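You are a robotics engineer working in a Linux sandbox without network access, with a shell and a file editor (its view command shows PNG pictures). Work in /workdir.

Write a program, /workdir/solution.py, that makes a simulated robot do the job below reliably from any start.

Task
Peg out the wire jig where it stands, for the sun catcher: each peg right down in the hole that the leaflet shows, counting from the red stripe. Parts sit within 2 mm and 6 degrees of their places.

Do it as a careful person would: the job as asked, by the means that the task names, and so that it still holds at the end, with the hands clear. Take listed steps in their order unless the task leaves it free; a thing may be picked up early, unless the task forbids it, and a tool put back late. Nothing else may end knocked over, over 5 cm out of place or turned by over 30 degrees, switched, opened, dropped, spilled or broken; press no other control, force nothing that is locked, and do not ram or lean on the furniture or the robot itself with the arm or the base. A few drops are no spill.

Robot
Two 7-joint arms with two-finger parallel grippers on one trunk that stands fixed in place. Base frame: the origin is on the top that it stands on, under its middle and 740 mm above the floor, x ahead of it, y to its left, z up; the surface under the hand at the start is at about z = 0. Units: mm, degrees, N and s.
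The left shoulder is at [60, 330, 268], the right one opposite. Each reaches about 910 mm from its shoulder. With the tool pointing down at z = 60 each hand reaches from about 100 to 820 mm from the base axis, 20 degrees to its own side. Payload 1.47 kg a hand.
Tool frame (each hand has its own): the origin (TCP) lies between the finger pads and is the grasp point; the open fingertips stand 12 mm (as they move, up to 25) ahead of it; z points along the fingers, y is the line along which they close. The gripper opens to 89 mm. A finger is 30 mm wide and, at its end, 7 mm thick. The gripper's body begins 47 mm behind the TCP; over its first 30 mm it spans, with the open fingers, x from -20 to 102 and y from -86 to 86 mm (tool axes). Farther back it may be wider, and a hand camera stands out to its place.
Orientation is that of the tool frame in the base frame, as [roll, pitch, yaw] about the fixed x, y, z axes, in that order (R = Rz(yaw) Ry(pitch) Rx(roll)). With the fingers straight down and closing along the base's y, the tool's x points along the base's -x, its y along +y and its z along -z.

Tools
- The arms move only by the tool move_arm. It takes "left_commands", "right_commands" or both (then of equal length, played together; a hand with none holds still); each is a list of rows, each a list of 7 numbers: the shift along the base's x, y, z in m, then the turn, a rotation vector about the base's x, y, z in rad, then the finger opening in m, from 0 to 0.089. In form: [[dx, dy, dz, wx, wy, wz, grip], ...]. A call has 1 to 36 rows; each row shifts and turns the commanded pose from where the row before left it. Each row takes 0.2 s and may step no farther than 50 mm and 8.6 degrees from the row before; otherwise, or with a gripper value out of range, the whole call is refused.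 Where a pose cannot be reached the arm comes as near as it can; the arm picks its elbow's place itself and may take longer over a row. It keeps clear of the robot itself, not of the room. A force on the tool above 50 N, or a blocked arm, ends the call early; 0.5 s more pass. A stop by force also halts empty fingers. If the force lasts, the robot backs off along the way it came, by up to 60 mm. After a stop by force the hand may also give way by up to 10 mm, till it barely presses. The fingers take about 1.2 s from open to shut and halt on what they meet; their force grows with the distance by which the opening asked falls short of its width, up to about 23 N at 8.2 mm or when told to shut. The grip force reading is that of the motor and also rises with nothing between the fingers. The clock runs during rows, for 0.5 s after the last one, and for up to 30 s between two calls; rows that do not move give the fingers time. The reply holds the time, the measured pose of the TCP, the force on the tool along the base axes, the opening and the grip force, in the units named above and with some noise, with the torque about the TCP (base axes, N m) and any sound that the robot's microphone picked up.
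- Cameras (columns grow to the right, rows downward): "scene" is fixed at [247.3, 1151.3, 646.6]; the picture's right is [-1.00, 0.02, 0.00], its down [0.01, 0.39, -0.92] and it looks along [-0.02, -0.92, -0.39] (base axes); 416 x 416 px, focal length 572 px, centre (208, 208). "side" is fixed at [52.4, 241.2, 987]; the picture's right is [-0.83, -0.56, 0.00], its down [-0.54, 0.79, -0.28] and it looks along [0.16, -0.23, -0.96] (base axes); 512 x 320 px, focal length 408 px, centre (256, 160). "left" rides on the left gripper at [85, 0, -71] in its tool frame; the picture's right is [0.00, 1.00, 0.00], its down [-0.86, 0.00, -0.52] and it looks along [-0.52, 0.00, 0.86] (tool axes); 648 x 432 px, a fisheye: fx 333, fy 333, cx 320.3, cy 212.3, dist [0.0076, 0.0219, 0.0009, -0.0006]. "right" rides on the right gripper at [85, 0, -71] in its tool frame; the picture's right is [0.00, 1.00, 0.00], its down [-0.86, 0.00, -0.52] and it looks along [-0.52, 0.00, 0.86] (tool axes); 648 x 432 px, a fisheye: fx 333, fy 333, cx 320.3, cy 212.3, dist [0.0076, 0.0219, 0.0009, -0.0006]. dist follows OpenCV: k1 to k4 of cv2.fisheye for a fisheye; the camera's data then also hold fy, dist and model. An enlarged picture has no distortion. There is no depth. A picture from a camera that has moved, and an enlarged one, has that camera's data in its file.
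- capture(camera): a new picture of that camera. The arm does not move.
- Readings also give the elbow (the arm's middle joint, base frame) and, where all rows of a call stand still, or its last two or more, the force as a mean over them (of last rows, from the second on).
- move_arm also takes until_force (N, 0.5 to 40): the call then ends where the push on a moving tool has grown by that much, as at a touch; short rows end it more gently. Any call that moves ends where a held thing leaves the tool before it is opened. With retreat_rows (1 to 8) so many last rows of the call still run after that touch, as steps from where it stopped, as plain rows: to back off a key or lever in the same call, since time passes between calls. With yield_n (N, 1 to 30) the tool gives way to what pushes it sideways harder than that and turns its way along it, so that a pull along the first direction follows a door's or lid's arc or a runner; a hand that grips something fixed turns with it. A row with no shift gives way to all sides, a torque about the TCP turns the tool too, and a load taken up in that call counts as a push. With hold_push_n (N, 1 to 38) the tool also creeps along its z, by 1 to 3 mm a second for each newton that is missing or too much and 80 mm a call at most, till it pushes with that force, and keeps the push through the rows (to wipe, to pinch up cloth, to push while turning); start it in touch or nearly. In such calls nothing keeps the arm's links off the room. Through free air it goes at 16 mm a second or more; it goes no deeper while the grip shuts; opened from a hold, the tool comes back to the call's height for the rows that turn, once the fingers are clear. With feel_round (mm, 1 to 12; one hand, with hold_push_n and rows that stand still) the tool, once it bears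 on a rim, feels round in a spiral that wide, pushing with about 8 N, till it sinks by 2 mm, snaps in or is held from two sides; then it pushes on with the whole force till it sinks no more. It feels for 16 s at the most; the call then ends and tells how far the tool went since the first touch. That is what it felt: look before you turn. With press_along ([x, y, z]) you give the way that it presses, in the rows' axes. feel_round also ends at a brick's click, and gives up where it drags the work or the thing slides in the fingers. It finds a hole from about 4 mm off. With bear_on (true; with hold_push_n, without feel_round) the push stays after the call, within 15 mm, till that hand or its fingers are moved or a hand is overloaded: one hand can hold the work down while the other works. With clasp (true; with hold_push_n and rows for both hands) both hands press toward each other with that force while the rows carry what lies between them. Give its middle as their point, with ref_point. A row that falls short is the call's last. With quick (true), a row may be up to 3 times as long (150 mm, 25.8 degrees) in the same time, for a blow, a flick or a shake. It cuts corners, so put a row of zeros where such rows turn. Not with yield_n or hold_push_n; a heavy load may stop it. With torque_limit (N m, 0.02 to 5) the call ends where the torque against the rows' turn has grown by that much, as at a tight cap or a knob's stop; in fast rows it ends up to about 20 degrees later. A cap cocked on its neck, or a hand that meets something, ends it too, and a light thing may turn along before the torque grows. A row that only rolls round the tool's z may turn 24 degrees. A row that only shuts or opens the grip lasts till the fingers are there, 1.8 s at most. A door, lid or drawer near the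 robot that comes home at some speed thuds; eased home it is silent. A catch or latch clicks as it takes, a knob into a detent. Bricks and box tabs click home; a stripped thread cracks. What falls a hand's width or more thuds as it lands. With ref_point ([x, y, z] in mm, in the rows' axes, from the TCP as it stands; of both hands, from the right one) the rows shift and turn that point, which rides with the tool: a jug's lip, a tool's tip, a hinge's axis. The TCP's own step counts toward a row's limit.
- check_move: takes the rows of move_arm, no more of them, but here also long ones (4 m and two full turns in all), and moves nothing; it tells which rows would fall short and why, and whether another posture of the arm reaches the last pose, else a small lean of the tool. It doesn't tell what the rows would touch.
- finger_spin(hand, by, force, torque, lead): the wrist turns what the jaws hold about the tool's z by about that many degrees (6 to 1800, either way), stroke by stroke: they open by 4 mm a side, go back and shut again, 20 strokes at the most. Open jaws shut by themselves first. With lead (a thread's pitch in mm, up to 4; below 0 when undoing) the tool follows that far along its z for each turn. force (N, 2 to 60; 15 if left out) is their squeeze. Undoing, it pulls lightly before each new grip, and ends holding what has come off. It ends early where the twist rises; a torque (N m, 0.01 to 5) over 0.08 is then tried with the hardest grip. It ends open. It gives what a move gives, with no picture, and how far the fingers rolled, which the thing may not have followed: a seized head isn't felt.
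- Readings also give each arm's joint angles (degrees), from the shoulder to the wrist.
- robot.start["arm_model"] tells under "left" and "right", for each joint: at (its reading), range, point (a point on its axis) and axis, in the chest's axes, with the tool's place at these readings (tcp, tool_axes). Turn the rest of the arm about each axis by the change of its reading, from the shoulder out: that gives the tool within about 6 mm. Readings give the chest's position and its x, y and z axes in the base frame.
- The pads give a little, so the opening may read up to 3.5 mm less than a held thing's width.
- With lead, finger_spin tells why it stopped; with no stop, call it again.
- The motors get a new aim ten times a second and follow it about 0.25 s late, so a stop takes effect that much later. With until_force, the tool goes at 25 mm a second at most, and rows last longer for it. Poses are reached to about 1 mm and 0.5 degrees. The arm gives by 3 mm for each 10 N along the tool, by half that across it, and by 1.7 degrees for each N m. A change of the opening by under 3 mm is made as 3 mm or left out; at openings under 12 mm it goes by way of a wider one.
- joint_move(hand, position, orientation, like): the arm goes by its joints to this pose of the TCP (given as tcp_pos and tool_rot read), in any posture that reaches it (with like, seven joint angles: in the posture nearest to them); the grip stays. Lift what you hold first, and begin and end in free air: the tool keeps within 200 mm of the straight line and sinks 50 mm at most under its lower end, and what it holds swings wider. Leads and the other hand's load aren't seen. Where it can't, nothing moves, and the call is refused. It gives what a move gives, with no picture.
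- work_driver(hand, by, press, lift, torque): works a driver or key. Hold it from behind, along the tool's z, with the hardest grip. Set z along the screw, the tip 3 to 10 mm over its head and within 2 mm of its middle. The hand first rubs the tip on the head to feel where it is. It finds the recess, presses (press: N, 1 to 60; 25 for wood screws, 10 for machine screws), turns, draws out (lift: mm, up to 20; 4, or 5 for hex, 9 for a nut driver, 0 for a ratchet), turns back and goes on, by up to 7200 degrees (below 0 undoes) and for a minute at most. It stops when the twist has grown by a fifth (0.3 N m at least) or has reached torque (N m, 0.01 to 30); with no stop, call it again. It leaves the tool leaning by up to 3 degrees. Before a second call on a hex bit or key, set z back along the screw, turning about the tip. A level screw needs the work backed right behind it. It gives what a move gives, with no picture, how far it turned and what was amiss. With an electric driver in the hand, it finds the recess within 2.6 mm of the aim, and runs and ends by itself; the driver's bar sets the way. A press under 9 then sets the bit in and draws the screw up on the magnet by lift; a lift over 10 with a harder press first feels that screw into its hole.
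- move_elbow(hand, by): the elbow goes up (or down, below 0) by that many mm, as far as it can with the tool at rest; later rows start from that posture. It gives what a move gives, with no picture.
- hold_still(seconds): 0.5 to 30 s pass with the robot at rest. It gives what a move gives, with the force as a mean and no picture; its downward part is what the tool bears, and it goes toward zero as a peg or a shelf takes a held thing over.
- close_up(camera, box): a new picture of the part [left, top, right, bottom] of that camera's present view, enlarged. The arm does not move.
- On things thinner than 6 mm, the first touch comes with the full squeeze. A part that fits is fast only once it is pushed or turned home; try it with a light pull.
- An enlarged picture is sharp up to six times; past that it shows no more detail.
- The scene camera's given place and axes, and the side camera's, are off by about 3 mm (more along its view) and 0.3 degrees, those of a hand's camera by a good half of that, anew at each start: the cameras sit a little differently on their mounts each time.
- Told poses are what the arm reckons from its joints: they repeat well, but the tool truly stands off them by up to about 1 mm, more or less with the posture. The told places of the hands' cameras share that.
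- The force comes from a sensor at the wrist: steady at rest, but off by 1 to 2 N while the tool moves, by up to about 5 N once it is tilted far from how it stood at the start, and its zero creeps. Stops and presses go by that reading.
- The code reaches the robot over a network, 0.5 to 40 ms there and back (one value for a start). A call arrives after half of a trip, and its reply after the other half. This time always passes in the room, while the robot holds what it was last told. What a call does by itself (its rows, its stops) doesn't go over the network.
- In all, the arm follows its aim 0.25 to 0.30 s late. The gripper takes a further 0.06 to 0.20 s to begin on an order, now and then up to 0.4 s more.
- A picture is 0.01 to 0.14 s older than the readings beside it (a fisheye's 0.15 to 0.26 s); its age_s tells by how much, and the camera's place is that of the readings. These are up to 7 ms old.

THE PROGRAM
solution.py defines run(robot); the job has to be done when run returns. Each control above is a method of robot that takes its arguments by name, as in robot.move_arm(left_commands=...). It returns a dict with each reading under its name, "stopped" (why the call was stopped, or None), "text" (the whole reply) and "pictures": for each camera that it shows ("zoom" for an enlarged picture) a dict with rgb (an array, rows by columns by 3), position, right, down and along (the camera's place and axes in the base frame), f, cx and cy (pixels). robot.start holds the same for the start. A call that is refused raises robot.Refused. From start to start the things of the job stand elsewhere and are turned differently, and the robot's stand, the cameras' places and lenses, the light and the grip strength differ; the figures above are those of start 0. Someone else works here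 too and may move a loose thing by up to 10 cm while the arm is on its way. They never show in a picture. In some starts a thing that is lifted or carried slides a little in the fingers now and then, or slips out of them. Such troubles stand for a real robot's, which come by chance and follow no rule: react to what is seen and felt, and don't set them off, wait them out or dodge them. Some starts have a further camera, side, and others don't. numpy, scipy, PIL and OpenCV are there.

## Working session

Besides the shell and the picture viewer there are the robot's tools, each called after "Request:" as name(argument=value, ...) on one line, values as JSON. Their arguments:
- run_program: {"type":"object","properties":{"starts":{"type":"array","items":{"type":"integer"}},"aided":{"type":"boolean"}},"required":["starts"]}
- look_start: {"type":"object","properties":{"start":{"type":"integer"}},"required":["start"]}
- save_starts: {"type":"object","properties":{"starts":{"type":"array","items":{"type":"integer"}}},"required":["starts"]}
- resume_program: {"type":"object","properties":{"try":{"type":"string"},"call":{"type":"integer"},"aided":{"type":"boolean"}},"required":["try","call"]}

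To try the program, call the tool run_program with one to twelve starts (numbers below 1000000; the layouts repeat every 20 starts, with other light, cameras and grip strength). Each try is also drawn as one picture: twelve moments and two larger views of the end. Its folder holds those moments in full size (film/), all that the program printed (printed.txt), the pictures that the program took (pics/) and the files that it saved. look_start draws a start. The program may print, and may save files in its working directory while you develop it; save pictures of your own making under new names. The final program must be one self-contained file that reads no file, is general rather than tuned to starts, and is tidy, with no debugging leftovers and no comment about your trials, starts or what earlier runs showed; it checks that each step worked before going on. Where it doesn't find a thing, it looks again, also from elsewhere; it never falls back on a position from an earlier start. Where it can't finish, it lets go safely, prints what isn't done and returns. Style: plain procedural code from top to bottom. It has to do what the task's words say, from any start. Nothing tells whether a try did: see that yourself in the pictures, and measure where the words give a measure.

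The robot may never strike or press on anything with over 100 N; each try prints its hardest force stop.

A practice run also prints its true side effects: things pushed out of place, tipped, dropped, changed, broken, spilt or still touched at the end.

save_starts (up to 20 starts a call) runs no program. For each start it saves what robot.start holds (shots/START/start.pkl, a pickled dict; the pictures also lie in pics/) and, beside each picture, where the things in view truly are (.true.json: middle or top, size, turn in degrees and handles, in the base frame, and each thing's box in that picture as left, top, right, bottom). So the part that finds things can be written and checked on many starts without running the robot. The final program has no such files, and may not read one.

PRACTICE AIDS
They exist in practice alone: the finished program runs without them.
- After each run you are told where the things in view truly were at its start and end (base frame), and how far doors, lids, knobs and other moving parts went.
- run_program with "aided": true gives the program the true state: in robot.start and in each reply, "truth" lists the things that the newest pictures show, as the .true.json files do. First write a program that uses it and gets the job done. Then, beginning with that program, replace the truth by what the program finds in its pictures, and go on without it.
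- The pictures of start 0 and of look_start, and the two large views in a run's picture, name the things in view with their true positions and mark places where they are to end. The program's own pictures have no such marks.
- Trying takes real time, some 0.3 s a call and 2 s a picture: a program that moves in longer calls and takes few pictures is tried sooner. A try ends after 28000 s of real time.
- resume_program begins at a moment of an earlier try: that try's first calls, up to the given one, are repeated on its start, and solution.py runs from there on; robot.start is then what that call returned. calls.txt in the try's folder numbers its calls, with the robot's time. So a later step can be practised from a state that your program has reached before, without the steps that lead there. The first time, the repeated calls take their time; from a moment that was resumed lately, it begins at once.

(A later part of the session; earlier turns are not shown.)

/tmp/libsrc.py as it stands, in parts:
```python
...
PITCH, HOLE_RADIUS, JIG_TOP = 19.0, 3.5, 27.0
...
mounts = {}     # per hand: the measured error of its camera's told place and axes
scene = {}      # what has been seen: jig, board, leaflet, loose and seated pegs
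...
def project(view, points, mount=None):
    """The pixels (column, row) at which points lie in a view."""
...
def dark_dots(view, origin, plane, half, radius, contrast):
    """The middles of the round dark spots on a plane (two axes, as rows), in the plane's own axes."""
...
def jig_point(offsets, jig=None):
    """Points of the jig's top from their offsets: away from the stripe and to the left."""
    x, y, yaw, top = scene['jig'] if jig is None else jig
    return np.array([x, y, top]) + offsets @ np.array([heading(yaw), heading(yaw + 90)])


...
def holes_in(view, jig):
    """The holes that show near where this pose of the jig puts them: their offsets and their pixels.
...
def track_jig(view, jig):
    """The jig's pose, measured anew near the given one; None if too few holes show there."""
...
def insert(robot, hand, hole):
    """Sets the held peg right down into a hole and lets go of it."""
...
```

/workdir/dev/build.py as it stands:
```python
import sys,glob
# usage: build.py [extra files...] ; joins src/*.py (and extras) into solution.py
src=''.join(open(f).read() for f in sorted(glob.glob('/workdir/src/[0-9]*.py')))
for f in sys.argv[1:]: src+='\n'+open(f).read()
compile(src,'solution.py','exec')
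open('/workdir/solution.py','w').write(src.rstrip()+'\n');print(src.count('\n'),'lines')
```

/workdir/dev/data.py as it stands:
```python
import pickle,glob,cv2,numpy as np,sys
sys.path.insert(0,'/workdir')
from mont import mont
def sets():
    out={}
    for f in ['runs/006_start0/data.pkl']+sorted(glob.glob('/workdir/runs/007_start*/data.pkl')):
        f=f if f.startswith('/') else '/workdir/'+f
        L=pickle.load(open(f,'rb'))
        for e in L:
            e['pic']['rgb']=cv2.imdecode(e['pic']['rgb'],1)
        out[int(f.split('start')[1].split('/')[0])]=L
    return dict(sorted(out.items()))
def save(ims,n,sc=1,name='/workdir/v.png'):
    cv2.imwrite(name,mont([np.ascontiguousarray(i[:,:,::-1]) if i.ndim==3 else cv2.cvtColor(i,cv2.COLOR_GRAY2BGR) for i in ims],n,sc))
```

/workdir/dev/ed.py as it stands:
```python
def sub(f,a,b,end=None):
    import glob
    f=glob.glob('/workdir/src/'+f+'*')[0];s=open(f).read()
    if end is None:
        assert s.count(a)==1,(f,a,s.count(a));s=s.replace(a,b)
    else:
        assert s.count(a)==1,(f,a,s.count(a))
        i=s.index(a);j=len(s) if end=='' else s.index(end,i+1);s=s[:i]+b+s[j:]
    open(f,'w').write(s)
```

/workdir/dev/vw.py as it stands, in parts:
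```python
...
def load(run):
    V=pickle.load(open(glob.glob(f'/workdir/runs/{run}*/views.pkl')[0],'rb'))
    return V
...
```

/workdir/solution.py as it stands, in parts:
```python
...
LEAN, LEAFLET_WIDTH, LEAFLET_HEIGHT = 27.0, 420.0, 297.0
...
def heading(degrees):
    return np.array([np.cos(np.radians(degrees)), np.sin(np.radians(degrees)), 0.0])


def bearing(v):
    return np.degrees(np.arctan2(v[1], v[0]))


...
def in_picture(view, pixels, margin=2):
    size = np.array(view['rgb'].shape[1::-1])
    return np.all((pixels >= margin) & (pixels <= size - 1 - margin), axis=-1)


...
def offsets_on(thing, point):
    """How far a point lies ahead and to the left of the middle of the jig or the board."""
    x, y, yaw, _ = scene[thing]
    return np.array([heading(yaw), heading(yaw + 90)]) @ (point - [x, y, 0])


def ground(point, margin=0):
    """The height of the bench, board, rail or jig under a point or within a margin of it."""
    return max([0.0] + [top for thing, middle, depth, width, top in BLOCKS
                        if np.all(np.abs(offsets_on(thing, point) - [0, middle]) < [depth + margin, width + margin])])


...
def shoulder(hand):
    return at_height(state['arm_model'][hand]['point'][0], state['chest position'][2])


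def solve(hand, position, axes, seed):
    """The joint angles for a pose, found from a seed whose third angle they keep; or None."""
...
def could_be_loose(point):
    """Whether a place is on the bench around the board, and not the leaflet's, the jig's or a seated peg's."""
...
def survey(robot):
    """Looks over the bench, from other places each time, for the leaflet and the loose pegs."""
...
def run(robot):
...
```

Request:
run_program(starts=[110,111,112,113,114,115,116,117,118,119,120])

```text
start 110: the program ran to its end; ended at 462 s after 401 calls; force stops 0; side effects: none; picture: runs/024_start110/film.png
truly, at the start (base frame, mm): large blue peg middle [304.0, 131.0, 28.0], turned 118.0 degrees; large blue peg middle [208.0, -210.0, 30.0], turned -90.0 degrees; medium red peg middle [208.0, 80.0, 30.0], turned -90.0 degrees; medium red peg middle [271.0, -172.0, 28.0], turned -170.0 degrees; small gold peg middle [159.0, 159.0, 17.0], turned 72.0 degrees; small gold peg middle [253.0, 80.0, 30.0], turned -90.0 degrees; small gold peg middle [118.0, -222.0, 17.0], turned 28.0 degrees; small gold peg middle [253.0, -210.0, 30.0], turned -90.0 degrees; jig leaflet middle [483.0, -54.0, 133.0], turned -96.0 degrees; wire jig middle [230.0, -65.0, 19.0], turned -90.0 degrees; green project board middle [230.0, -65.0, 13.0], turned -90.0 degrees; blue thread cone middle [607.0, 255.0, 38.0], turned 90.0 degrees; orange thread cone middle [590.0, 313.0, 38.0], turned 90.0 degrees; green thread cone middle [605.0, 370.0, 38.0], turned 90.0 degrees; brass wire reel middle [595.0, -445.0, 15.0], turned 90.0 degrees
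truly, at the end (base frame, mm): large blue peg middle [211.0, -65.0, 32.0], turned 90.0 degrees; large blue peg middle [249.0, -65.0, 32.0], turned -135.0 degrees; medium red peg middle [230.0, -27.0, 32.0], turned -12.0 degrees; medium red peg middle [230.0, -103.0, 32.0], turned -170.0 degrees; small gold peg middle [287.0, -65.0, 32.0], turned 57.0 degrees; small gold peg middle [173.0, -65.0, 32.0], turned -101.0 degrees; small gold peg middle [192.0, -103.0, 32.0], turned 28.0 degrees; small gold peg middle [192.0, -27.0, 32.0], turned 164.0 degrees; brass wire reel middle [595.0, -445.0, 15.0], turned 90.0 degrees; beeswax cake middle [485.0, 460.0, 7.0], turned 90.0 degrees; ribbon reel middle [580.0, 455.0, 11.0], turned 90.0 degrees; silver wire reel middle [580.0, -530.0, 15.0], turned 90.0 degrees; green thread cone middle [605.0, 370.0, 38.0], turned 90.0 degrees; steel bench block middle [480.0, -610.0, 10.0], turned 98.0 degrees; orange thread cone middle [590.0, 313.0, 38.0], turned 90.0 degrees; copper wire reel middle [590.0, -615.0, 15.0], turned 90.0 degrees
Done: every peg stands in its hole.

start 111: the program ran to its end; ended at 525 s after 444 calls; force stops 0; side effects: none; picture: runs/024_start111/film.png
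truly, at the start (base frame, mm): large blue peg middle [495.0, 92.0, 17.0], turned 146.0 degrees; large blue peg middle [308.0, -260.0, 30.0], turned -90.0 degrees; medium red peg middle [283.0, -9.0, 28.0], turned 1.0 degrees; medium red peg middle [398.0, -260.0, 30.0], turned -90.0 degrees; small gold peg middle [262.0, 30.0, 30.0], turned -90.0 degrees; small gold peg middle [338.0, -10.0, 17.0], turned -179.0 degrees; small gold peg middle [263.0, -260.0, 30.0], turned -90.0 degrees; small gold peg middle [352.0, -232.0, 28.0], turned 170.0 degrees; jig leaflet middle [591.0, -175.0, 133.0], turned -97.0 degrees; wire jig middle [330.0, -115.0, 19.0], turned -90.0 degrees; green project board middle [330.0, -115.0, 13.0], turned -90.0 degrees; blue thread cone middle [707.0, 205.0, 38.0], turned 90.0 degrees; orange thread cone middle [690.0, 263.0, 38.0], turned 90.0 degrees; brass wire reel middle [695.0, -495.0, 15.0], turned 90.0 degrees; green thread cone middle [705.0, 320.0, 38.0], turned 90.0 degrees; beeswax cake middle [585.0, 410.0, 7.0], turned 90.0 degrees
truly, at the end (base frame, mm): large blue peg middle [311.0, -115.0, 32.0], turned 49.0 degrees; large blue peg middle [349.0, -115.0, 32.0], turned -60.0 degrees; medium red peg middle [330.0, -153.0, 32.0], turned 1.0 degrees; medium red peg middle [331.0, -77.0, 32.0], turned -135.0 degrees; small gold peg middle [292.0, -153.0, 32.0], turned -135.0 degrees; small gold peg middle [273.0, -115.0, 32.0], turned -93.0 degrees; small gold peg middle [293.0, -77.0, 32.0], turned -45.0 degrees; small gold peg middle [387.0, -114.0, 32.0], turned 110.0 degrees; jig leaflet middle [591.0, -175.0, 133.0], turned -97.0 degrees; beeswax cake middle [585.0, 410.0, 7.0], turned 90.0 degrees; brass wire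 reel middle [695.0, -495.0, 15.0], turned 90.0 degrees; ribbon reel middle [680.0, 405.0, 11.0], turned 90.0 degrees; silver wire reel middle [680.0, -580.0, 15.0], turned 90.0 degrees; wire jig middle [330.0, -115.0, 19.0], turned -90.0 degrees; green project board middle [330.0, -115.0, 13.0], turned -90.0 degrees; steel bench block middle [580.0, -660.0, 10.0], turned 98.0 degrees
Done: every peg stands in its hole.

start 112: the program ran to its end; ended at 490 s after 416 calls; force stops 0; side effects: none; picture: runs/024_start112/film.png
truly, at the start (base frame, mm): large blue peg middle [440.0, 182.0, 17.0], turned 89.0 degrees; large blue peg middle [310.0, -117.0, 23.0], turned 1.0 degrees; medium red peg middle [304.0, 170.0, 28.0], turned 95.0 degrees; medium red peg middle [439.0, -89.0, 17.0], turned 151.0 degrees; small gold peg middle [226.0, 181.0, 17.0], turned 140.0 degrees; small gold peg middle [352.0, 130.0, 30.0], turned -90.0 degrees; small gold peg middle [263.0, -160.0, 30.0], turned -90.0 degrees; small gold peg middle [353.0, -160.0, 30.0], turned -90.0 degrees; jig leaflet middle [587.0, -45.0, 133.0], turned -89.0 degrees; wire jig middle [330.0, -15.0, 19.0], turned -90.0 degrees; green project board middle [330.0, -15.0, 13.0], turned -90.0 degrees; orange thread cone middle [690.0, 363.0, 38.0], turned 90.0 degrees; blue thread cone middle [707.0, 305.0, 38.0], turned 90.0 degrees; beeswax cake middle [585.0, 510.0, 7.0], turned 90.0 degrees
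truly, at the end (base frame, mm): large blue peg middle [311.0, -15.0, 32.0], turned 59.0 degrees; large blue peg middle [349.0, -14.0, 32.0], turned -86.0 degrees; medium red peg middle [330.0, 23.0, 32.0], turned 5.0 degrees; medium red peg middle [330.0, -53.0, 32.0], turned 91.0 degrees; small gold peg middle [293.0, -52.0, 32.0], turned 49.0 degrees; small gold peg middle [292.0, 23.0, 32.0], turned -60.0 degrees; small gold peg middle [387.0, -15.0, 32.0], turned -135.0 degrees; small gold peg middle [274.0, -15.0, 32.0], turned -34.0 degrees; brass wire reel middle [695.0, -395.0, 15.0], turned 90.0 degrees; steel bench block middle [580.0, -560.0, 10.0], turned 98.0 degrees; silver wire reel middle [680.0, -480.0, 15.0], turned 90.0 degrees; orange thread cone middle [690.0, 363.0, 38.0], turned 90.0 degrees; copper wire reel middle [690.0, -565.0, 15.0], turned 90.0 degrees; jig leaflet middle [587.0, -45.0, 133.0], turned -89.0 degrees; blue thread cone middle [707.0, 305.0, 38.0], turned 90.0 degrees
Done: every peg stands in its hole.

start 113: the program ran to its end; ended at 511 s after 428 calls; force stops 0; side effects: none; picture: runs/024_start113/film.png
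truly, at the start (base frame, mm): large blue peg middle [314.0, 201.0, 28.0], turned -55.0 degrees; large blue peg middle [207.0, -160.0, 30.0], turned -90.0 degrees; medium red peg middle [188.0, 89.0, 28.0], turned 38.0 degrees; medium red peg middle [339.0, -166.0, 17.0], turned 106.0 degrees; small gold peg middle [147.0, 178.0, 28.0], turned 83.0 degrees; small gold peg middle [270.0, 86.0, 28.0], turned -79.0 degrees; small gold peg middle [131.0, -136.0, 28.0], turned -30.0 degrees; small gold peg middle [235.0, -125.0, 28.0], turned 98.0 degrees; jig leaflet middle [488.0, -65.0, 133.0], turned -86.0 degrees; wire jig middle [230.0, -15.0, 19.0], turned -90.0 degrees; green project board middle [230.0, -15.0, 13.0], turned -90.0 degrees; blue thread cone middle [607.0, 305.0, 38.0], turned 90.0 degrees; orange thread cone middle [590.0, 363.0, 38.0], turned 90.0 degrees; green thread cone middle [605.0, 420.0, 38.0], turned 90.0 degrees; teal project board middle [480.0, 190.0, 692.0], turned -90.0 degrees; beeswax cake middle [485.0, 510.0, 7.0], turned 90.0 degrees
truly, at the end (base frame, mm): large blue peg middle [249.0, -15.0, 32.0], turned -130.0 degrees; large blue peg middle [211.0, -15.0, 32.0], turned -75.0 degrees; medium red peg middle [230.0, 23.0, 32.0], turned 38.0 degrees; medium red peg middle [230.0, -53.0, 32.0], turned -164.0 degrees; small gold peg middle [287.0, -15.0, 32.0], turned 67.0 degrees; small gold peg middle [192.0, 23.0, 32.0], turned 161.0 degrees; small gold peg middle [173.0, -15.0, 32.0], turned 15.0 degrees; small gold peg middle [192.0, -53.0, 32.0], turned 38.0 degrees; brass wire reel middle [595.0, -395.0, 15.0], turned 90.0 degrees; beeswax cake middle [485.0, 510.0, 7.0], turned 90.0 degrees; silver wire reel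 middle [580.0, -480.0, 15.0], turned 90.0 degrees; ribbon reel middle [580.0, 505.0, 11.0], turned 90.0 degrees; green thread cone middle [605.0, 420.0, 38.0], turned 90.0 degrees; steel bench block middle [480.0, -560.0, 10.0], turned 98.0 degrees; orange thread cone middle [590.0, 363.0, 38.0], turned 90.0 degrees; copper wire reel middle [590.0, -565.0, 15.0], turned 90.0 degrees
Taking stock: the jig could not be checked.
Done: every peg stands in its hole.

start 114: the program ran to its end; ended at 715 s after 579 calls; force stops 0; side effects: none; picture: runs/024_start114/film.png
truly, at the start (base frame, mm): large blue peg middle [436.0, 227.0, 17.0], turned 117.0 degrees; large blue peg middle [308.0, -60.0, 30.0], turned -90.0 degrees; medium red peg middle [289.0, 309.0, 17.0], turned -163.0 degrees; medium red peg middle [444.0, -53.0, 17.0], turned -17.0 degrees; small gold peg middle [238.0, 285.0, 28.0], turned -116.0 degrees; small gold peg middle [392.0, 192.0, 28.0], turned 89.0 degrees; small gold peg middle [243.0, -80.0, 30.0], turned 167.0 degrees; small gold peg middle [331.0, -22.0, 28.0], turned -142.0 degrees; jig leaflet middle [578.0, 54.0, 133.0], turned -86.0 degrees; wire jig middle [330.0, 85.0, 19.0], turned -90.0 degrees; green project board middle [330.0, 85.0, 13.0], turned -90.0 degrees; orange thread cone middle [690.0, 463.0, 38.0], turned 90.0 degrees; beeswax cake middle [585.0, 610.0, 7.0], turned 90.0 degrees; blue thread cone middle [707.0, 405.0, 38.0], turned 90.0 degrees
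truly, at the end (base frame, mm): large blue peg middle [349.0, 85.0, 32.0], turned 102.0 degrees; large blue peg middle [311.0, 85.0, 32.0], turned -74.0 degrees; medium red peg middle [330.0, 123.0, 32.0], turned 107.0 degrees; medium red peg middle [330.0, 48.0, 32.0], turned 73.0 degrees; small gold peg middle [387.0, 85.0, 32.0], turned -4.0 degrees; small gold peg middle [292.0, 123.0, 32.0], turned 147.0 degrees; small gold peg middle [292.0, 47.0, 32.0], turned 125.0 degrees; small gold peg middle [273.0, 86.0, 32.0], turned -54.0 degrees; steel bench block middle [580.0, -460.0, 10.0], turned 98.0 degrees; silver wire reel middle [680.0, -380.0, 15.0], turned 90.0 degrees; copper wire reel middle [690.0, -465.0, 15.0], turned 90.0 degrees; brass wire reel middle [695.0, -295.0, 15.0], turned 90.0 degrees; orange thread cone middle [690.0, 463.0, 38.0], turned 90.0 degrees; green thread cone middle [705.0, 520.0, 38.0], turned 90.0 degrees; blue thread cone middle [707.0, 405.0, 38.0], turned 90.0 degrees
Taking stock: the gold peg is not between the right pads.
Taking stock: the right arm was stopped on its way: stopped (right hand): the held thing left the tool; the commanded pose is now the measured one.
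Done: every peg stands in its hole.

start 115: the program ran to its end; ended at 463 s after 383 calls; force stops 0; side effects: none; picture: runs/024_start115/film.png
truly, at the start (base frame, mm): large blue peg middle [412.0, 230.0, 28.0], turned 22.0 degrees; large blue peg middle [308.0, -110.0, 30.0], turned -90.0 degrees; medium red peg middle [294.0, 150.0, 28.0], turned 88.0 degrees; medium red peg middle [379.0, -145.0, 28.0], turned -80.0 degrees; small gold peg middle [217.0, 237.0, 17.0], turned 18.0 degrees; small gold peg middle [339.0, 149.0, 28.0], turned 93.0 degrees; small gold peg middle [216.0, -107.0, 17.0], turned -169.0 degrees; small gold peg middle [353.0, -110.0, 30.0], turned -90.0 degrees; jig leaflet middle [561.0, 47.0, 133.0], turned -92.0 degrees; wire jig middle [330.0, 35.0, 19.0], turned -90.0 degrees; green project board middle [330.0, 35.0, 13.0], turned -90.0 degrees; orange thread cone middle [690.0, 413.0, 38.0], turned 90.0 degrees; beeswax cake middle [585.0, 560.0, 7.0], turned 90.0 degrees; blue thread cone middle [707.0, 355.0, 38.0], turned 90.0 degrees; green thread cone middle [705.0, 470.0, 38.0], turned 90.0 degrees; ribbon reel middle [680.0, 555.0, 11.0], turned 90.0 degrees
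truly, at the end (base frame, mm): large blue peg middle [311.0, 35.0, 32.0], turned -8.0 degrees; large blue peg middle [349.0, 35.0, 32.0], turned -111.0 degrees; medium red peg middle [330.0, -3.0, 32.0], turned 58.0 degrees; medium red peg middle [330.0, 73.0, 32.0], turned 10.0 degrees; small gold peg middle [387.0, 35.0, 32.0], turned 3.0 degrees; small gold peg middle [292.0, -3.0, 32.0], turned 3.0 degrees; small gold peg middle [273.0, 35.0, 32.0], turned -154.0 degrees; small gold peg middle [292.0, 73.0, 32.0], turned -45.0 degrees; steel bench block middle [580.0, -510.0, 10.0], turned 98.0 degrees; beeswax cake middle [585.0, 560.0, 7.0], turned 90.0 degrees; silver wire reel middle [680.0, -430.0, 15.0], turned 90.0 degrees; brass wire reel middle [695.0, -345.0, 15.0], turned 90.0 degrees; ribbon reel middle [680.0, 555.0, 11.0], turned 90.0 degrees; copper wire reel middle [690.0, -515.0, 15.0], turned 90.0 degrees; green thread cone middle [705.0, 470.0, 38.0], turned 90.0 degrees; orange thread cone middle [690.0, 413.0, 38.0], turned 90.0 degrees
Done: every peg stands in its hole.

start 116: the program ran to its end; ended at 462 s after 396 calls; force stops 0; side effects: none; picture: runs/024_start116/film.png
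truly, at the start (base frame, mm): large blue peg middle [349.0, 198.0, 28.0], turned -123.0 degrees; large blue peg middle [258.0, -160.0, 30.0], turned -90.0 degrees; medium red peg middle [257.0, 104.0, 28.0], turned -134.0 degrees; medium red peg middle [348.0, -160.0, 30.0], turned -90.0 degrees; small gold peg middle [166.0, 197.0, 17.0], turned -110.0 degrees; small gold peg middle [292.0, 194.0, 28.0], turned -60.0 degrees; small gold peg middle [213.0, -160.0, 30.0], turned -90.0 degrees; small gold peg middle [303.0, -160.0, 30.0], turned -90.0 degrees; jig leaflet middle [528.0, 18.0, 133.0], turned -97.0 degrees; wire jig middle [280.0, -15.0, 19.0], turned -90.0 degrees; green project board middle [280.0, -15.0, 13.0], turned -90.0 degrees; blue thread cone middle [657.0, 305.0, 38.0], turned 90.0 degrees; orange thread cone middle [640.0, 363.0, 38.0], turned 90.0 degrees; green thread cone middle [655.0, 420.0, 38.0], turned 90.0 degrees; beeswax cake middle [535.0, 510.0, 7.0], turned 90.0 degrees; ribbon reel middle [630.0, 505.0, 11.0], turned 90.0 degrees
truly, at the end (base frame, mm): large blue peg middle [299.0, -15.0, 32.0], turned 177.0 degrees; large blue peg middle [261.0, -15.0, 32.0], turned -75.0 degrees; medium red peg middle [280.0, -53.0, 32.0], turned -149.0 degrees; medium red peg middle [280.0, 23.0, 32.0], turned -15.0 degrees; small gold peg middle [337.0, -15.0, 32.0], turned -110.0 degrees; small gold peg middle [242.0, 23.0, 32.0], turned -75.0 degrees; small gold peg middle [223.0, -15.0, 32.0], turned -90.0 degrees; small gold peg middle [242.0, -53.0, 32.0], turned -136.0 degrees; beeswax cake middle [535.0, 510.0, 7.0], turned 90.0 degrees; brass wire reel middle [645.0, -395.0, 15.0], turned 90.0 degrees; silver wire reel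 middle [630.0, -480.0, 15.0], turned 90.0 degrees; steel bench block middle [530.0, -560.0, 10.0], turned 98.0 degrees; copper wire reel middle [640.0, -565.0, 15.0], turned 90.0 degrees; blue thread cone middle [657.0, 305.0, 38.0], turned 90.0 degrees; jig leaflet middle [528.0, 18.0, 133.0], turned -97.0 degrees
Done: every peg stands in its hole.

start 117: the program ran to its end; ended at 477 s after 408 calls; force stops 0; side effects: none; picture: runs/024_start117/film.png
truly, at the start (base frame, mm): large blue peg middle [336.0, 184.0, 17.0], turned 89.0 degrees; large blue peg middle [207.0, -160.0, 30.0], turned -90.0 degrees; medium red peg middle [187.0, 161.0, 28.0], turned -146.0 degrees; medium red peg middle [306.0, -205.0, 28.0], turned 44.0 degrees; small gold peg middle [125.0, 157.0, 17.0], turned 136.0 degrees; small gold peg middle [247.0, 97.0, 28.0], turned 113.0 degrees; small gold peg middle [118.0, -175.0, 17.0], turned -67.0 degrees; small gold peg middle [253.0, -160.0, 30.0], turned -90.0 degrees; jig leaflet middle [491.0, 28.0, 133.0], turned -86.0 degrees; wire jig middle [230.0, -15.0, 19.0], turned -90.0 degrees; green project board middle [230.0, -15.0, 13.0], turned -90.0 degrees; teal project board middle [480.0, 190.0, 692.0], turned -90.0 degrees; orange thread cone middle [590.0, 363.0, 38.0], turned 90.0 degrees; blue thread cone middle [607.0, 305.0, 38.0], turned 90.0 degrees; beeswax cake middle [485.0, 510.0, 7.0], turned 90.0 degrees; green thread cone middle [605.0, 420.0, 38.0], turned 90.0 degrees
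truly, at the end (base frame, mm): large blue peg middle [249.0, -15.0, 32.0], turned 28.0 degrees; large blue peg middle [211.0, -15.0, 32.0], turned -75.0 degrees; medium red peg middle [230.0, 23.0, 32.0], turned 124.0 degrees; medium red peg middle [230.0, -53.0, 32.0], turned 14.0 degrees; small gold peg middle [192.0, -53.0, 32.0], turned -149.0 degrees; small gold peg middle [173.0, -15.0, 32.0], turned 99.0 degrees; small gold peg middle [287.0, -15.0, 32.0], turned -67.0 degrees; small gold peg middle [192.0, 23.0, 32.0], turned -15.0 degrees; brass wire reel middle [595.0, -395.0, 15.0], turned 90.0 degrees; beeswax cake middle [485.0, 510.0, 7.0], turned 90.0 degrees; silver wire reel middle [580.0, -480.0, 15.0], turned 90.0 degrees; ribbon reel middle [580.0, 505.0, 11.0], turned 90.0 degrees; green thread cone middle [605.0, 420.0, 38.0], turned 90.0 degrees; steel bench block middle [480.0, -560.0, 10.0], turned 98.0 degrees; orange thread cone middle [590.0, 363.0, 38.0], turned 90.0 degrees; copper wire reel middle [590.0, -565.0, 15.0], turned 90.0 degrees
Done: every peg stands in its hole.

start 118: the program ran to its end; ended at 479 s after 421 calls; force stops 0; side effects: none; picture: runs/024_start118/film.png
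truly, at the start (base frame, mm): large blue peg middle [398.0, 82.0, 28.0], turned 68.0 degrees; large blue peg middle [308.0, -260.0, 30.0], turned -90.0 degrees; medium red peg middle [300.0, 101.0, 28.0], turned 118.0 degrees; medium red peg middle [398.0, -260.0, 30.0], turned -90.0 degrees; small gold peg middle [255.0, 53.0, 28.0], turned 6.0 degrees; small gold peg middle [353.0, 50.0, 30.0], turned 151.0 degrees; small gold peg middle [221.0, -242.0, 17.0], turned 103.0 degrees; small gold peg middle [353.0, -260.0, 30.0], turned -90.0 degrees; jig leaflet middle [593.0, -132.0, 133.0], turned -88.0 degrees; wire jig middle [330.0, -115.0, 19.0], turned -90.0 degrees; green project board middle [330.0, -115.0, 13.0], turned -90.0 degrees; teal project board middle [580.0, 90.0, 692.0], turned -90.0 degrees
truly, at the end (base frame, mm): large blue peg middle [311.0, -114.0, 32.0], turned 36.0 degrees; large blue peg middle [349.0, -115.0, 32.0], turned -120.0 degrees; medium red peg middle [330.0, -153.0, 32.0], turned 87.0 degrees; medium red peg middle [331.0, -77.0, 32.0], turned -45.0 degrees; small gold peg middle [274.0, -115.0, 32.0], turned -9.0 degrees; small gold peg middle [293.0, -152.0, 32.0], turned 76.0 degrees; small gold peg middle [387.0, -115.0, 32.0], turned 119.0 degrees; small gold peg middle [292.0, -77.0, 32.0], turned -16.0 degrees; jig leaflet middle [593.0, -132.0, 133.0], turned -88.0 degrees; beeswax cake middle [585.0, 410.0, 7.0], turned 90.0 degrees; brass wire reel middle [695.0, -495.0, 15.0], turned 90.0 degrees; ribbon reel middle [680.0, 405.0, 11.0], turned 90.0 degrees; silver wire reel middle [680.0, -580.0, 15.0], turned 90.0 degrees; wire jig middle [330.0, -115.0, 19.0], turned -90.0 degrees; green project board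 middle [330.0, -115.0, 13.0], turned -90.0 degrees; steel bench block middle [580.0, -660.0, 10.0], turned 98.0 degrees
Done: every peg stands in its hole.

start 119: the program ran to its end; ended at 444 s after 383 calls; force stops 0; side effects: none; picture: runs/024_start119/film.png
truly, at the start (base frame, mm): large blue peg middle [428.0, 44.0, 28.0], turned 165.0 degrees; large blue peg middle [308.0, -210.0, 30.0], turned -90.0 degrees; medium red peg middle [296.0, 151.0, 28.0], turned -141.0 degrees; medium red peg middle [437.0, -193.0, 17.0], turned 48.0 degrees; small gold peg middle [230.0, 168.0, 17.0], turned 39.0 degrees; small gold peg middle [364.0, 43.0, 28.0], turned 39.0 degrees; small gold peg middle [239.0, -208.0, 30.0], turned -168.0 degrees; small gold peg middle [353.0, -210.0, 30.0], turned -90.0 degrees; jig leaflet middle [592.0, -76.0, 133.0], turned -98.0 degrees; wire jig middle [330.0, -65.0, 19.0], turned -90.0 degrees; green project board middle [330.0, -65.0, 13.0], turned -90.0 degrees; orange thread cone middle [690.0, 313.0, 38.0], turned 90.0 degrees; blue thread cone middle [707.0, 255.0, 38.0], turned 90.0 degrees; beeswax cake middle [585.0, 460.0, 7.0], turned 90.0 degrees; green thread cone middle [705.0, 370.0, 38.0], turned 90.0 degrees
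truly, at the end (base frame, mm): large blue peg middle [311.0, -65.0, 32.0], turned 150.0 degrees; large blue peg middle [349.0, -65.0, 32.0], turned -120.0 degrees; medium red peg middle [330.0, -103.0, 32.0], turned -170.0 degrees; medium red peg middle [330.0, -27.0, 32.0], turned 94.0 degrees; small gold peg middle [387.0, -65.0, 32.0], turned 24.0 degrees; small gold peg middle [273.0, -65.0, 32.0], turned 83.0 degrees; small gold peg middle [292.0, -103.0, 32.0], turned 162.0 degrees; small gold peg middle [292.0, -27.0, 32.0], turned -75.0 degrees; brass wire reel middle [695.0, -445.0, 15.0], turned 90.0 degrees; silver wire reel middle [680.0, -530.0, 15.0], turned 90.0 degrees; steel bench block middle [580.0, -610.0, 10.0], turned 98.0 degrees; jig leaflet middle [592.0, -76.0, 133.0], turned -98.0 degrees; green thread cone middle [705.0, 370.0, 38.0], turned 90.0 degrees; orange thread cone middle [690.0, 313.0, 38.0], turned 90.0 degrees; copper wire reel middle [690.0, -615.0, 15.0], turned 90.0 degrees; wire jig middle [330.0, -65.0, 19.0], turned -90.0 degrees
Done: every peg stands in its hole.

start 120: the program ran to its end; ended at 613 s after 517 calls; force stops 0; side effects: none; picture: runs/024_start120/film.png
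truly, at the start (base frame, mm): large blue peg middle [363.0, 158.0, 28.0], turned 61.0 degrees; large blue peg middle [257.0, -160.0, 30.0], turned -90.0 degrees; medium red peg middle [259.0, 88.0, 20.0], turned -179.0 degrees; medium red peg middle [388.0, -185.0, 12.0], turned -65.0 degrees; small gold peg middle [205.0, 181.0, 28.0], turned 132.0 degrees; small gold peg middle [298.0, 86.0, 28.0], turned -72.0 degrees; small gold peg middle [211.0, -115.0, 28.0], turned -168.0 degrees; small gold peg middle [327.0, -118.0, 28.0], turned 34.0 degrees; jig leaflet middle [537.0, 26.0, 133.0], turned -93.0 degrees; wire jig middle [280.0, -15.0, 19.0], turned -90.0 degrees; green project board middle [280.0, -15.0, 13.0], turned -90.0 degrees; thumb nut middle [445.0, 90.0, 699.0], turned -90.0 degrees; teal project board middle [530.0, 190.0, 692.0], turned -90.0 degrees; loom base middle [560.0, 190.0, 712.0], turned -90.0 degrees; warp roller middle [445.0, -111.0, 702.0], turned -90.0 degrees; spring comb middle [445.0, -25.0, 710.0], turned -90.0 degrees
truly, at the end (base frame, mm): large blue peg middle [262.0, -15.0, 32.0], turned 31.0 degrees; large blue peg middle [299.0, -15.0, 32.0], turned -68.0 degrees; medium red peg middle [280.0, -53.0, 32.0], turned 101.0 degrees; medium red peg middle [281.0, 23.0, 32.0], turned -79.0 degrees; small gold peg middle [338.0, -15.0, 32.0], turned 116.0 degrees; small gold peg middle [242.0, -53.0, 32.0], turned -132.0 degrees; small gold peg middle [223.0, -15.0, 32.0], turned 117.0 degrees; small gold peg middle [243.0, 23.0, 32.0], turned 4.0 degrees; beeswax cake middle [535.0, 510.0, 7.0], turned 90.0 degrees; brass wire reel middle [645.0, -395.0, 15.0], turned 90.0 degrees; silver wire reel middle [630.0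, -480.0, 15.0], turned 90.0 degrees; steel bench block middle [530.0, -560.0, 10.0], turned 98.0 degrees; ribbon reel middle [630.0, 505.0, 11.0], turned 90.0 degrees; green thread cone middle [655.0, 420.0, 38.0], turned 90.0 degrees; orange thread cone middle [640.0, 363.0, 38.0], turned 90.0 degrees; copper wire reel middle [640.0, -565.0, 15.0], turned 90.0 degrees
Taking stock: no hand gets to the blue peg at [-34.   9.  46.].
Done: every peg stands in its hole.
```

```bash
cd /workdir && ls runs/024_start113/pics | tail -44 | tr '\n' ' '; echo; grep -n "close_up\|capture" runs/024_start113/calls.txt | tail -22 | cut -c1-150; f=$(ls runs/024_start113/pics/*.json | tail -1); cat $f | head -c 700
```

```text
372_zoom.json 372_zoom.png 387_zoom.json 387_zoom.png 395_zoom.json 395_zoom.png 400_right.json 400_right.png 402_zoom.json 402_zoom.png 413_zoom.json 413_zoom.png 417_zoom.json 417_zoom.png 420_zoom.json 420_zoom.png 424_right.json 424_right.png 428_zoom.json 428_zoom.png 431_zoom.json 431_zoom.png 435_right.json 435_right.png 439_zoom.json 439_zoom.png 442_zoom.json 442_zoom.png 446_right.json 446_right.png 450_right.json 450_right.png 454_right.json 454_right.png 457_right.json 457_right.png 460_right.json 460_right.png 463_right.json 463_right.png 467_zoom.json 467_zoom.png 470_zoom.json 470_zoom.png 
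330:330 393.7 s close_up
344:344 414.1 s close_up
352:352 425.9 s close_up
357:357 430.1 s capture
359:359 431.2 s close_up
369:369 445.4 s close_up
373:373 449.7 s close_up
376:376 453.2 s close_up
380:380 457.6 s capture
383:383 459.9 s close_up
386:386 463.4 s close_up
390:390 467.8 s capture
394:394 471.3 s close_up
397:397 474.7 s close_up
401:401 479.3 s capture
405:405 482.6 s capture
408:408 486.1 s capture
411:411 488.1 s capture
414:414 493.6 s capture
417:417 495.9 s capture
421:421 500.2 s close_up
424:424 503.6 s close_up
{"position": [304.0, 29.7, 241.1], "right": [0.5224, -0.8527, 0.002], "down": [-0.732, -0.4473, 0.5139], "along": [-0.4373, -0.27, -0.8579], "f": 802.2, "cx": 329.2, "cy": 479.2, "age_s": 0.221}
```

```bash
cd /workdir && cat > /tmp/t16.py <<'EOF'
import sys,time; sys.path.insert(0,'/workdir/dev')
from lib import *
from PIL import Image
mounts['right']=np.zeros(6);ims=[]
for n in (417,420,428,431,439,442,467,470):
    p=f'/workdir/runs/024_start113/pics/{n}_zoom';v={k:(np.array(x) if isinstance(x,list) else x) for k,x in json.load(open(p+'.json')).items()}
    v.update(rgb=np.array(Image.open(p+'.png').convert('RGB')),hand='right')
    jig=np.array([230,-15,0,27.]);scene['jig']=jig
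    origin, plane = jig_point(np.zeros(2), jig), np.array([X,Y])
    dots=dark_dots(v,origin,plane,(92,92),HOLE_RADIUS,0.25)
    h=holes_in(v,jig);t=track_jig(v,jig)
    print(n,v['position'],len(dots),len(h[0]),t)
    im=v['rgb'].copy()
    for q in project(v,origin+dots@plane): cv2.circle(im,tuple(int(c) for c in q),5,(0,255,0),-1)
    ims.append(cv2.resize(im,(400,400)))
Image.fromarray(np.vstack([np.hstack(ims[:4]),np.hstack(ims[4:])])).save('/workdir/v.png')
EOF
python /tmp/t16.py
```

```text
417 [145.9 -31.2 240.5] 42 37 [229.86 -12.97  -0.11  26.71]
420 [199.5  65.9 241.1] 37 37 [231.35 -13.38  -0.11  26.54]
428 [145.2 -30.2 241. ] 40 37 [229.53 -12.89  -0.11  26.7 ]
431 [199.1  65.8 240.7] 37 37 [231.2  -13.61  -0.11  26.46]
439 [145.7 -30.5 241.3] 38 37 [229.47 -12.8   -0.1   26.84]
442 [199.3  65.8 240.9] 37 37 [231.43 -13.45  -0.11  26.42]
467 [286.5 -79.5 241.1] 35 35 [229.05 -15.66  -0.09  26.7 ]
470 [304.   29.7 241.1] 36 36 [231.04 -15.43  -0.08  26.55]
```

View /workdir/v.png

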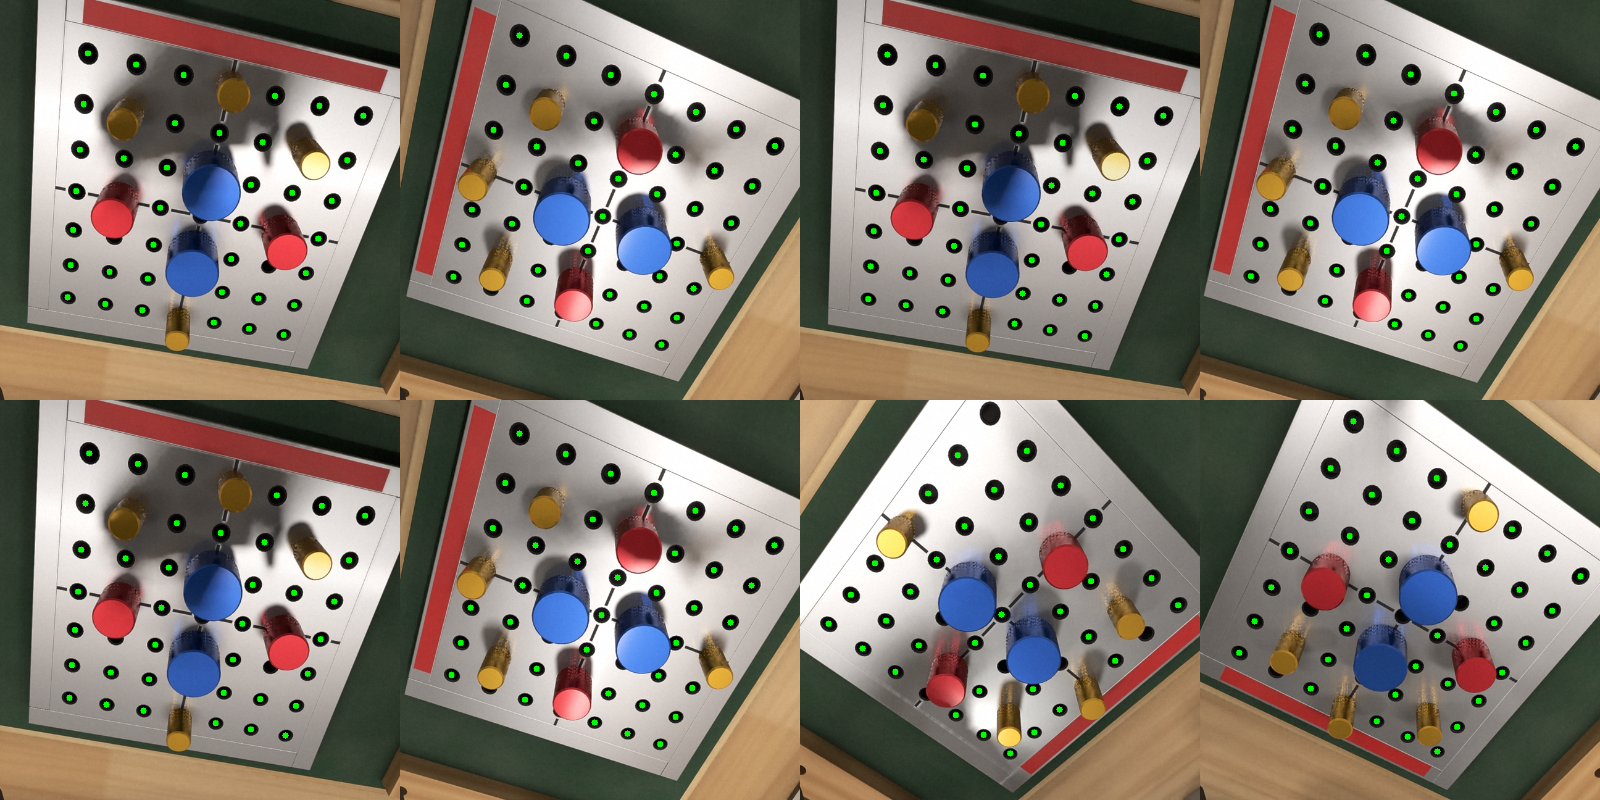

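```bash
cd /workdir && cat > /tmp/t17.py <<'EOF'
import sys,time; sys.path.insert(0,'/workdir/dev')
from lib import *
from PIL import Image
mounts['right']=np.zeros(6);rng=np.random.default_rng(0)
for n in (417,428,439):
    p=f'/workdir/runs/024_start113/pics/{n}_zoom';v={k:(np.array(x) if isinstance(x,list) else x) for k,x in json.load(open(p+'.json')).items()}
    v.update(rgb=np.array(Image.open(p+'.png').convert('RGB')),hand='right')
    jig=np.array([230,-15,0,27.]);scene['jig']=jig
    origin, plane = jig_point(np.zeros(2), jig), np.array([X,Y])
    dots=dark_dots(v,origin,plane,(92,92),HOLE_RADIUS,0.25)
    out=np.abs(dots).max(1)>66
    print(n,v['rgb'].shape,dots[out].round().tolist(),project(v,origin+dots[out]@plane).round().tolist())
    print('  refused',sum(track_jig(v,jig+[*rng.normal(0,1.5,2),0,0]) is None for _ in range(30)),'of 30')
EOF
python /tmp/t17.py
```

```text
417 (648, 648, 3) [[16.0, -91.0], [27.0, -91.0], [47.0, -91.0], [62.0, -92.0], [86.0, -92.0]] [[-10.0, 341.0], [-10.0, 375.0], [-10.0, 435.0], [-9.0, 476.0], [-9.0, 539.0]]
  refused 10 of 30
428 (648, 648, 3) [[34.0, -91.0], [44.0, -92.0], [66.0, -92.0]] [[-10.0, 400.0], [-10.0, 428.0], [-9.0, 492.0]]
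  refused 4 of 30
439 (648, 648, 3) [[86.0, -92.0]] [[-9.0, 540.0]]
  refused 12 of 30
```

```bash
cd /workdir && cat > /tmp/e4.py <<'EOF'
import sys; sys.path.insert(0,'/workdir/dev')
from ed import sub
sub('20','''        if np.std(rim - ways @ shift) < 0.1 * radius:''','''        if np.std(rim - ways @ shift) < 0.1 * radius and in_picture(view, project(view, origin + dot @ plane)):''')
sub('70','def could_be_loose(point):','''def could_be_loose(point):
    """Whether a place is on the bench around the board, and not taken by the trunk, the leaflet or a seated peg."""
    ahead, left = offsets_on('board', point)
    yaw = scene['leaflet']['yaw']
    behind, beside = (point - scene['leaflet']['foot']) @ np.array([heading(yaw), heading(yaw + 90)]).T
    return (point[0] > -60 and ahead < 300 and abs(left) < 470 and point[2] > ground(point, -6) - 3
            and np.linalg.norm(point[:2]) > 55 and (behind < 0 or abs(beside) > LEAFLET_WIDTH / 2)
            and all(np.linalg.norm(point - peg['centre']) > 11 for peg in scene['seated']))


''','def survey(robot):')
EOF
python /tmp/e4.py && python /tmp/t17.py && python dev/build.py && awk 'length>120' solution.py; python - <<'EOF'
import ast,re
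src=open('/workdir/solution.py').read();tree=ast.parse(src)
names=[n.name for n in tree.body if isinstance(n,(ast.FunctionDef,ast.ClassDef))]
for n in tree.body:
    if isinstance(n,ast.Assign):
        for t in n.targets: names+=[x.id for x in ast.walk(t) if isinstance(x,ast.Name)]
    if isinstance(n,(ast.Import,ast.ImportFrom)): names+=[(a.asname or a.name) for a in n.names]
used=[x.id for x in ast.walk(tree) if isinstance(x,ast.Name) and isinstance(x.ctx,ast.Load)]
print('unused',[n for n in names if n not in used]); print('dups',{n for n in names if names.count(n)>1})
for f in tree.body:
    if isinstance(f,ast.FunctionDef):
        st={x.id for x in ast.walk(f) if isinstance(x,ast.Name) and isinstance(x.ctx,ast.Store)}|{a.arg for a in f.args.args}
        ld={x.id for x in ast.walk(f) if isinstance(x,ast.Name) and isinstance(x.ctx,ast.Load)}
        if st-ld-{'_'}: print(f.name,'unused locals',st-ld-{'_'})
        if st&set(names): print(f.name,'shadows',st&set(names))
print([l for l in src.split('\n') if re.search(r'trial|earlier run|debug|truth|start \d',l)])
EOF
```

```text
417 (648, 648, 3) [] []
  refused 0 of 30
428 (648, 648, 3) [] []
  refused 0 of 30
439 (648, 648, 3) [] []
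  refused 0 of 30
1497 lines
unused []
dups set()
outline shadows {'run'}
posture shadows {'swing'}
review unused locals {'attempt'}
[]
```

```bash
cd /workdir && cat > /tmp/e5.py <<'EOF'
import sys; sys.path.insert(0,'/workdir/dev')
from ed import sub
sub('40','''    run = np.append(0, np.cumsum(np.linalg.norm(sides, axis=1)))
    stations = (np.arange(count) + 0.5) * run[-1] / count
    side = np.searchsorted(run, stations) - 1
    share = ((stations - run[side]) / (run[side + 1] - run[side]))[:, None]
''','''    corners = np.append(0, np.cumsum(np.linalg.norm(sides, axis=1)))
    stations = (np.arange(count) + 0.5) * corners[-1] / count
    side = np.searchsorted(corners, stations) - 1
    share = ((stations - corners[side]) / (corners[side + 1] - corners[side]))[:, None]
''')
sub('50','''    swing = -side * bearing(position - 200 * axes[:, 2] - shoulder(hand))
    seed = [swing - twist, 0, twist, 140, 0, 40, swing + side * bearing(axes[:, 0])]
    angles = solve(hand, position, axes, seed if axes[2, 2] < -0.5 else [swing, -20, 0, 165, 90, 90, -150])
''','''    aim = -side * bearing(position - 200 * axes[:, 2] - shoulder(hand))
    seed = [aim - twist, 0, twist, 140, 0, 40, aim + side * bearing(axes[:, 0])]
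    angles = solve(hand, position, axes, seed if axes[2, 2] < -0.5 else [aim, -20, 0, 165, 90, 90, -150])
''')
sub('90','    for attempt in range(2):','    for _ in range(2):')
EOF
python /tmp/e5.py && python dev/build.py && python /tmp/t17.py | tail -1 && cp solution.py dev/clean_v3.py && md5sum solution.py
```

```text
1497 lines
  refused 0 of 30
9d0477569eb3284a1712881344eaa190  solution.py
```

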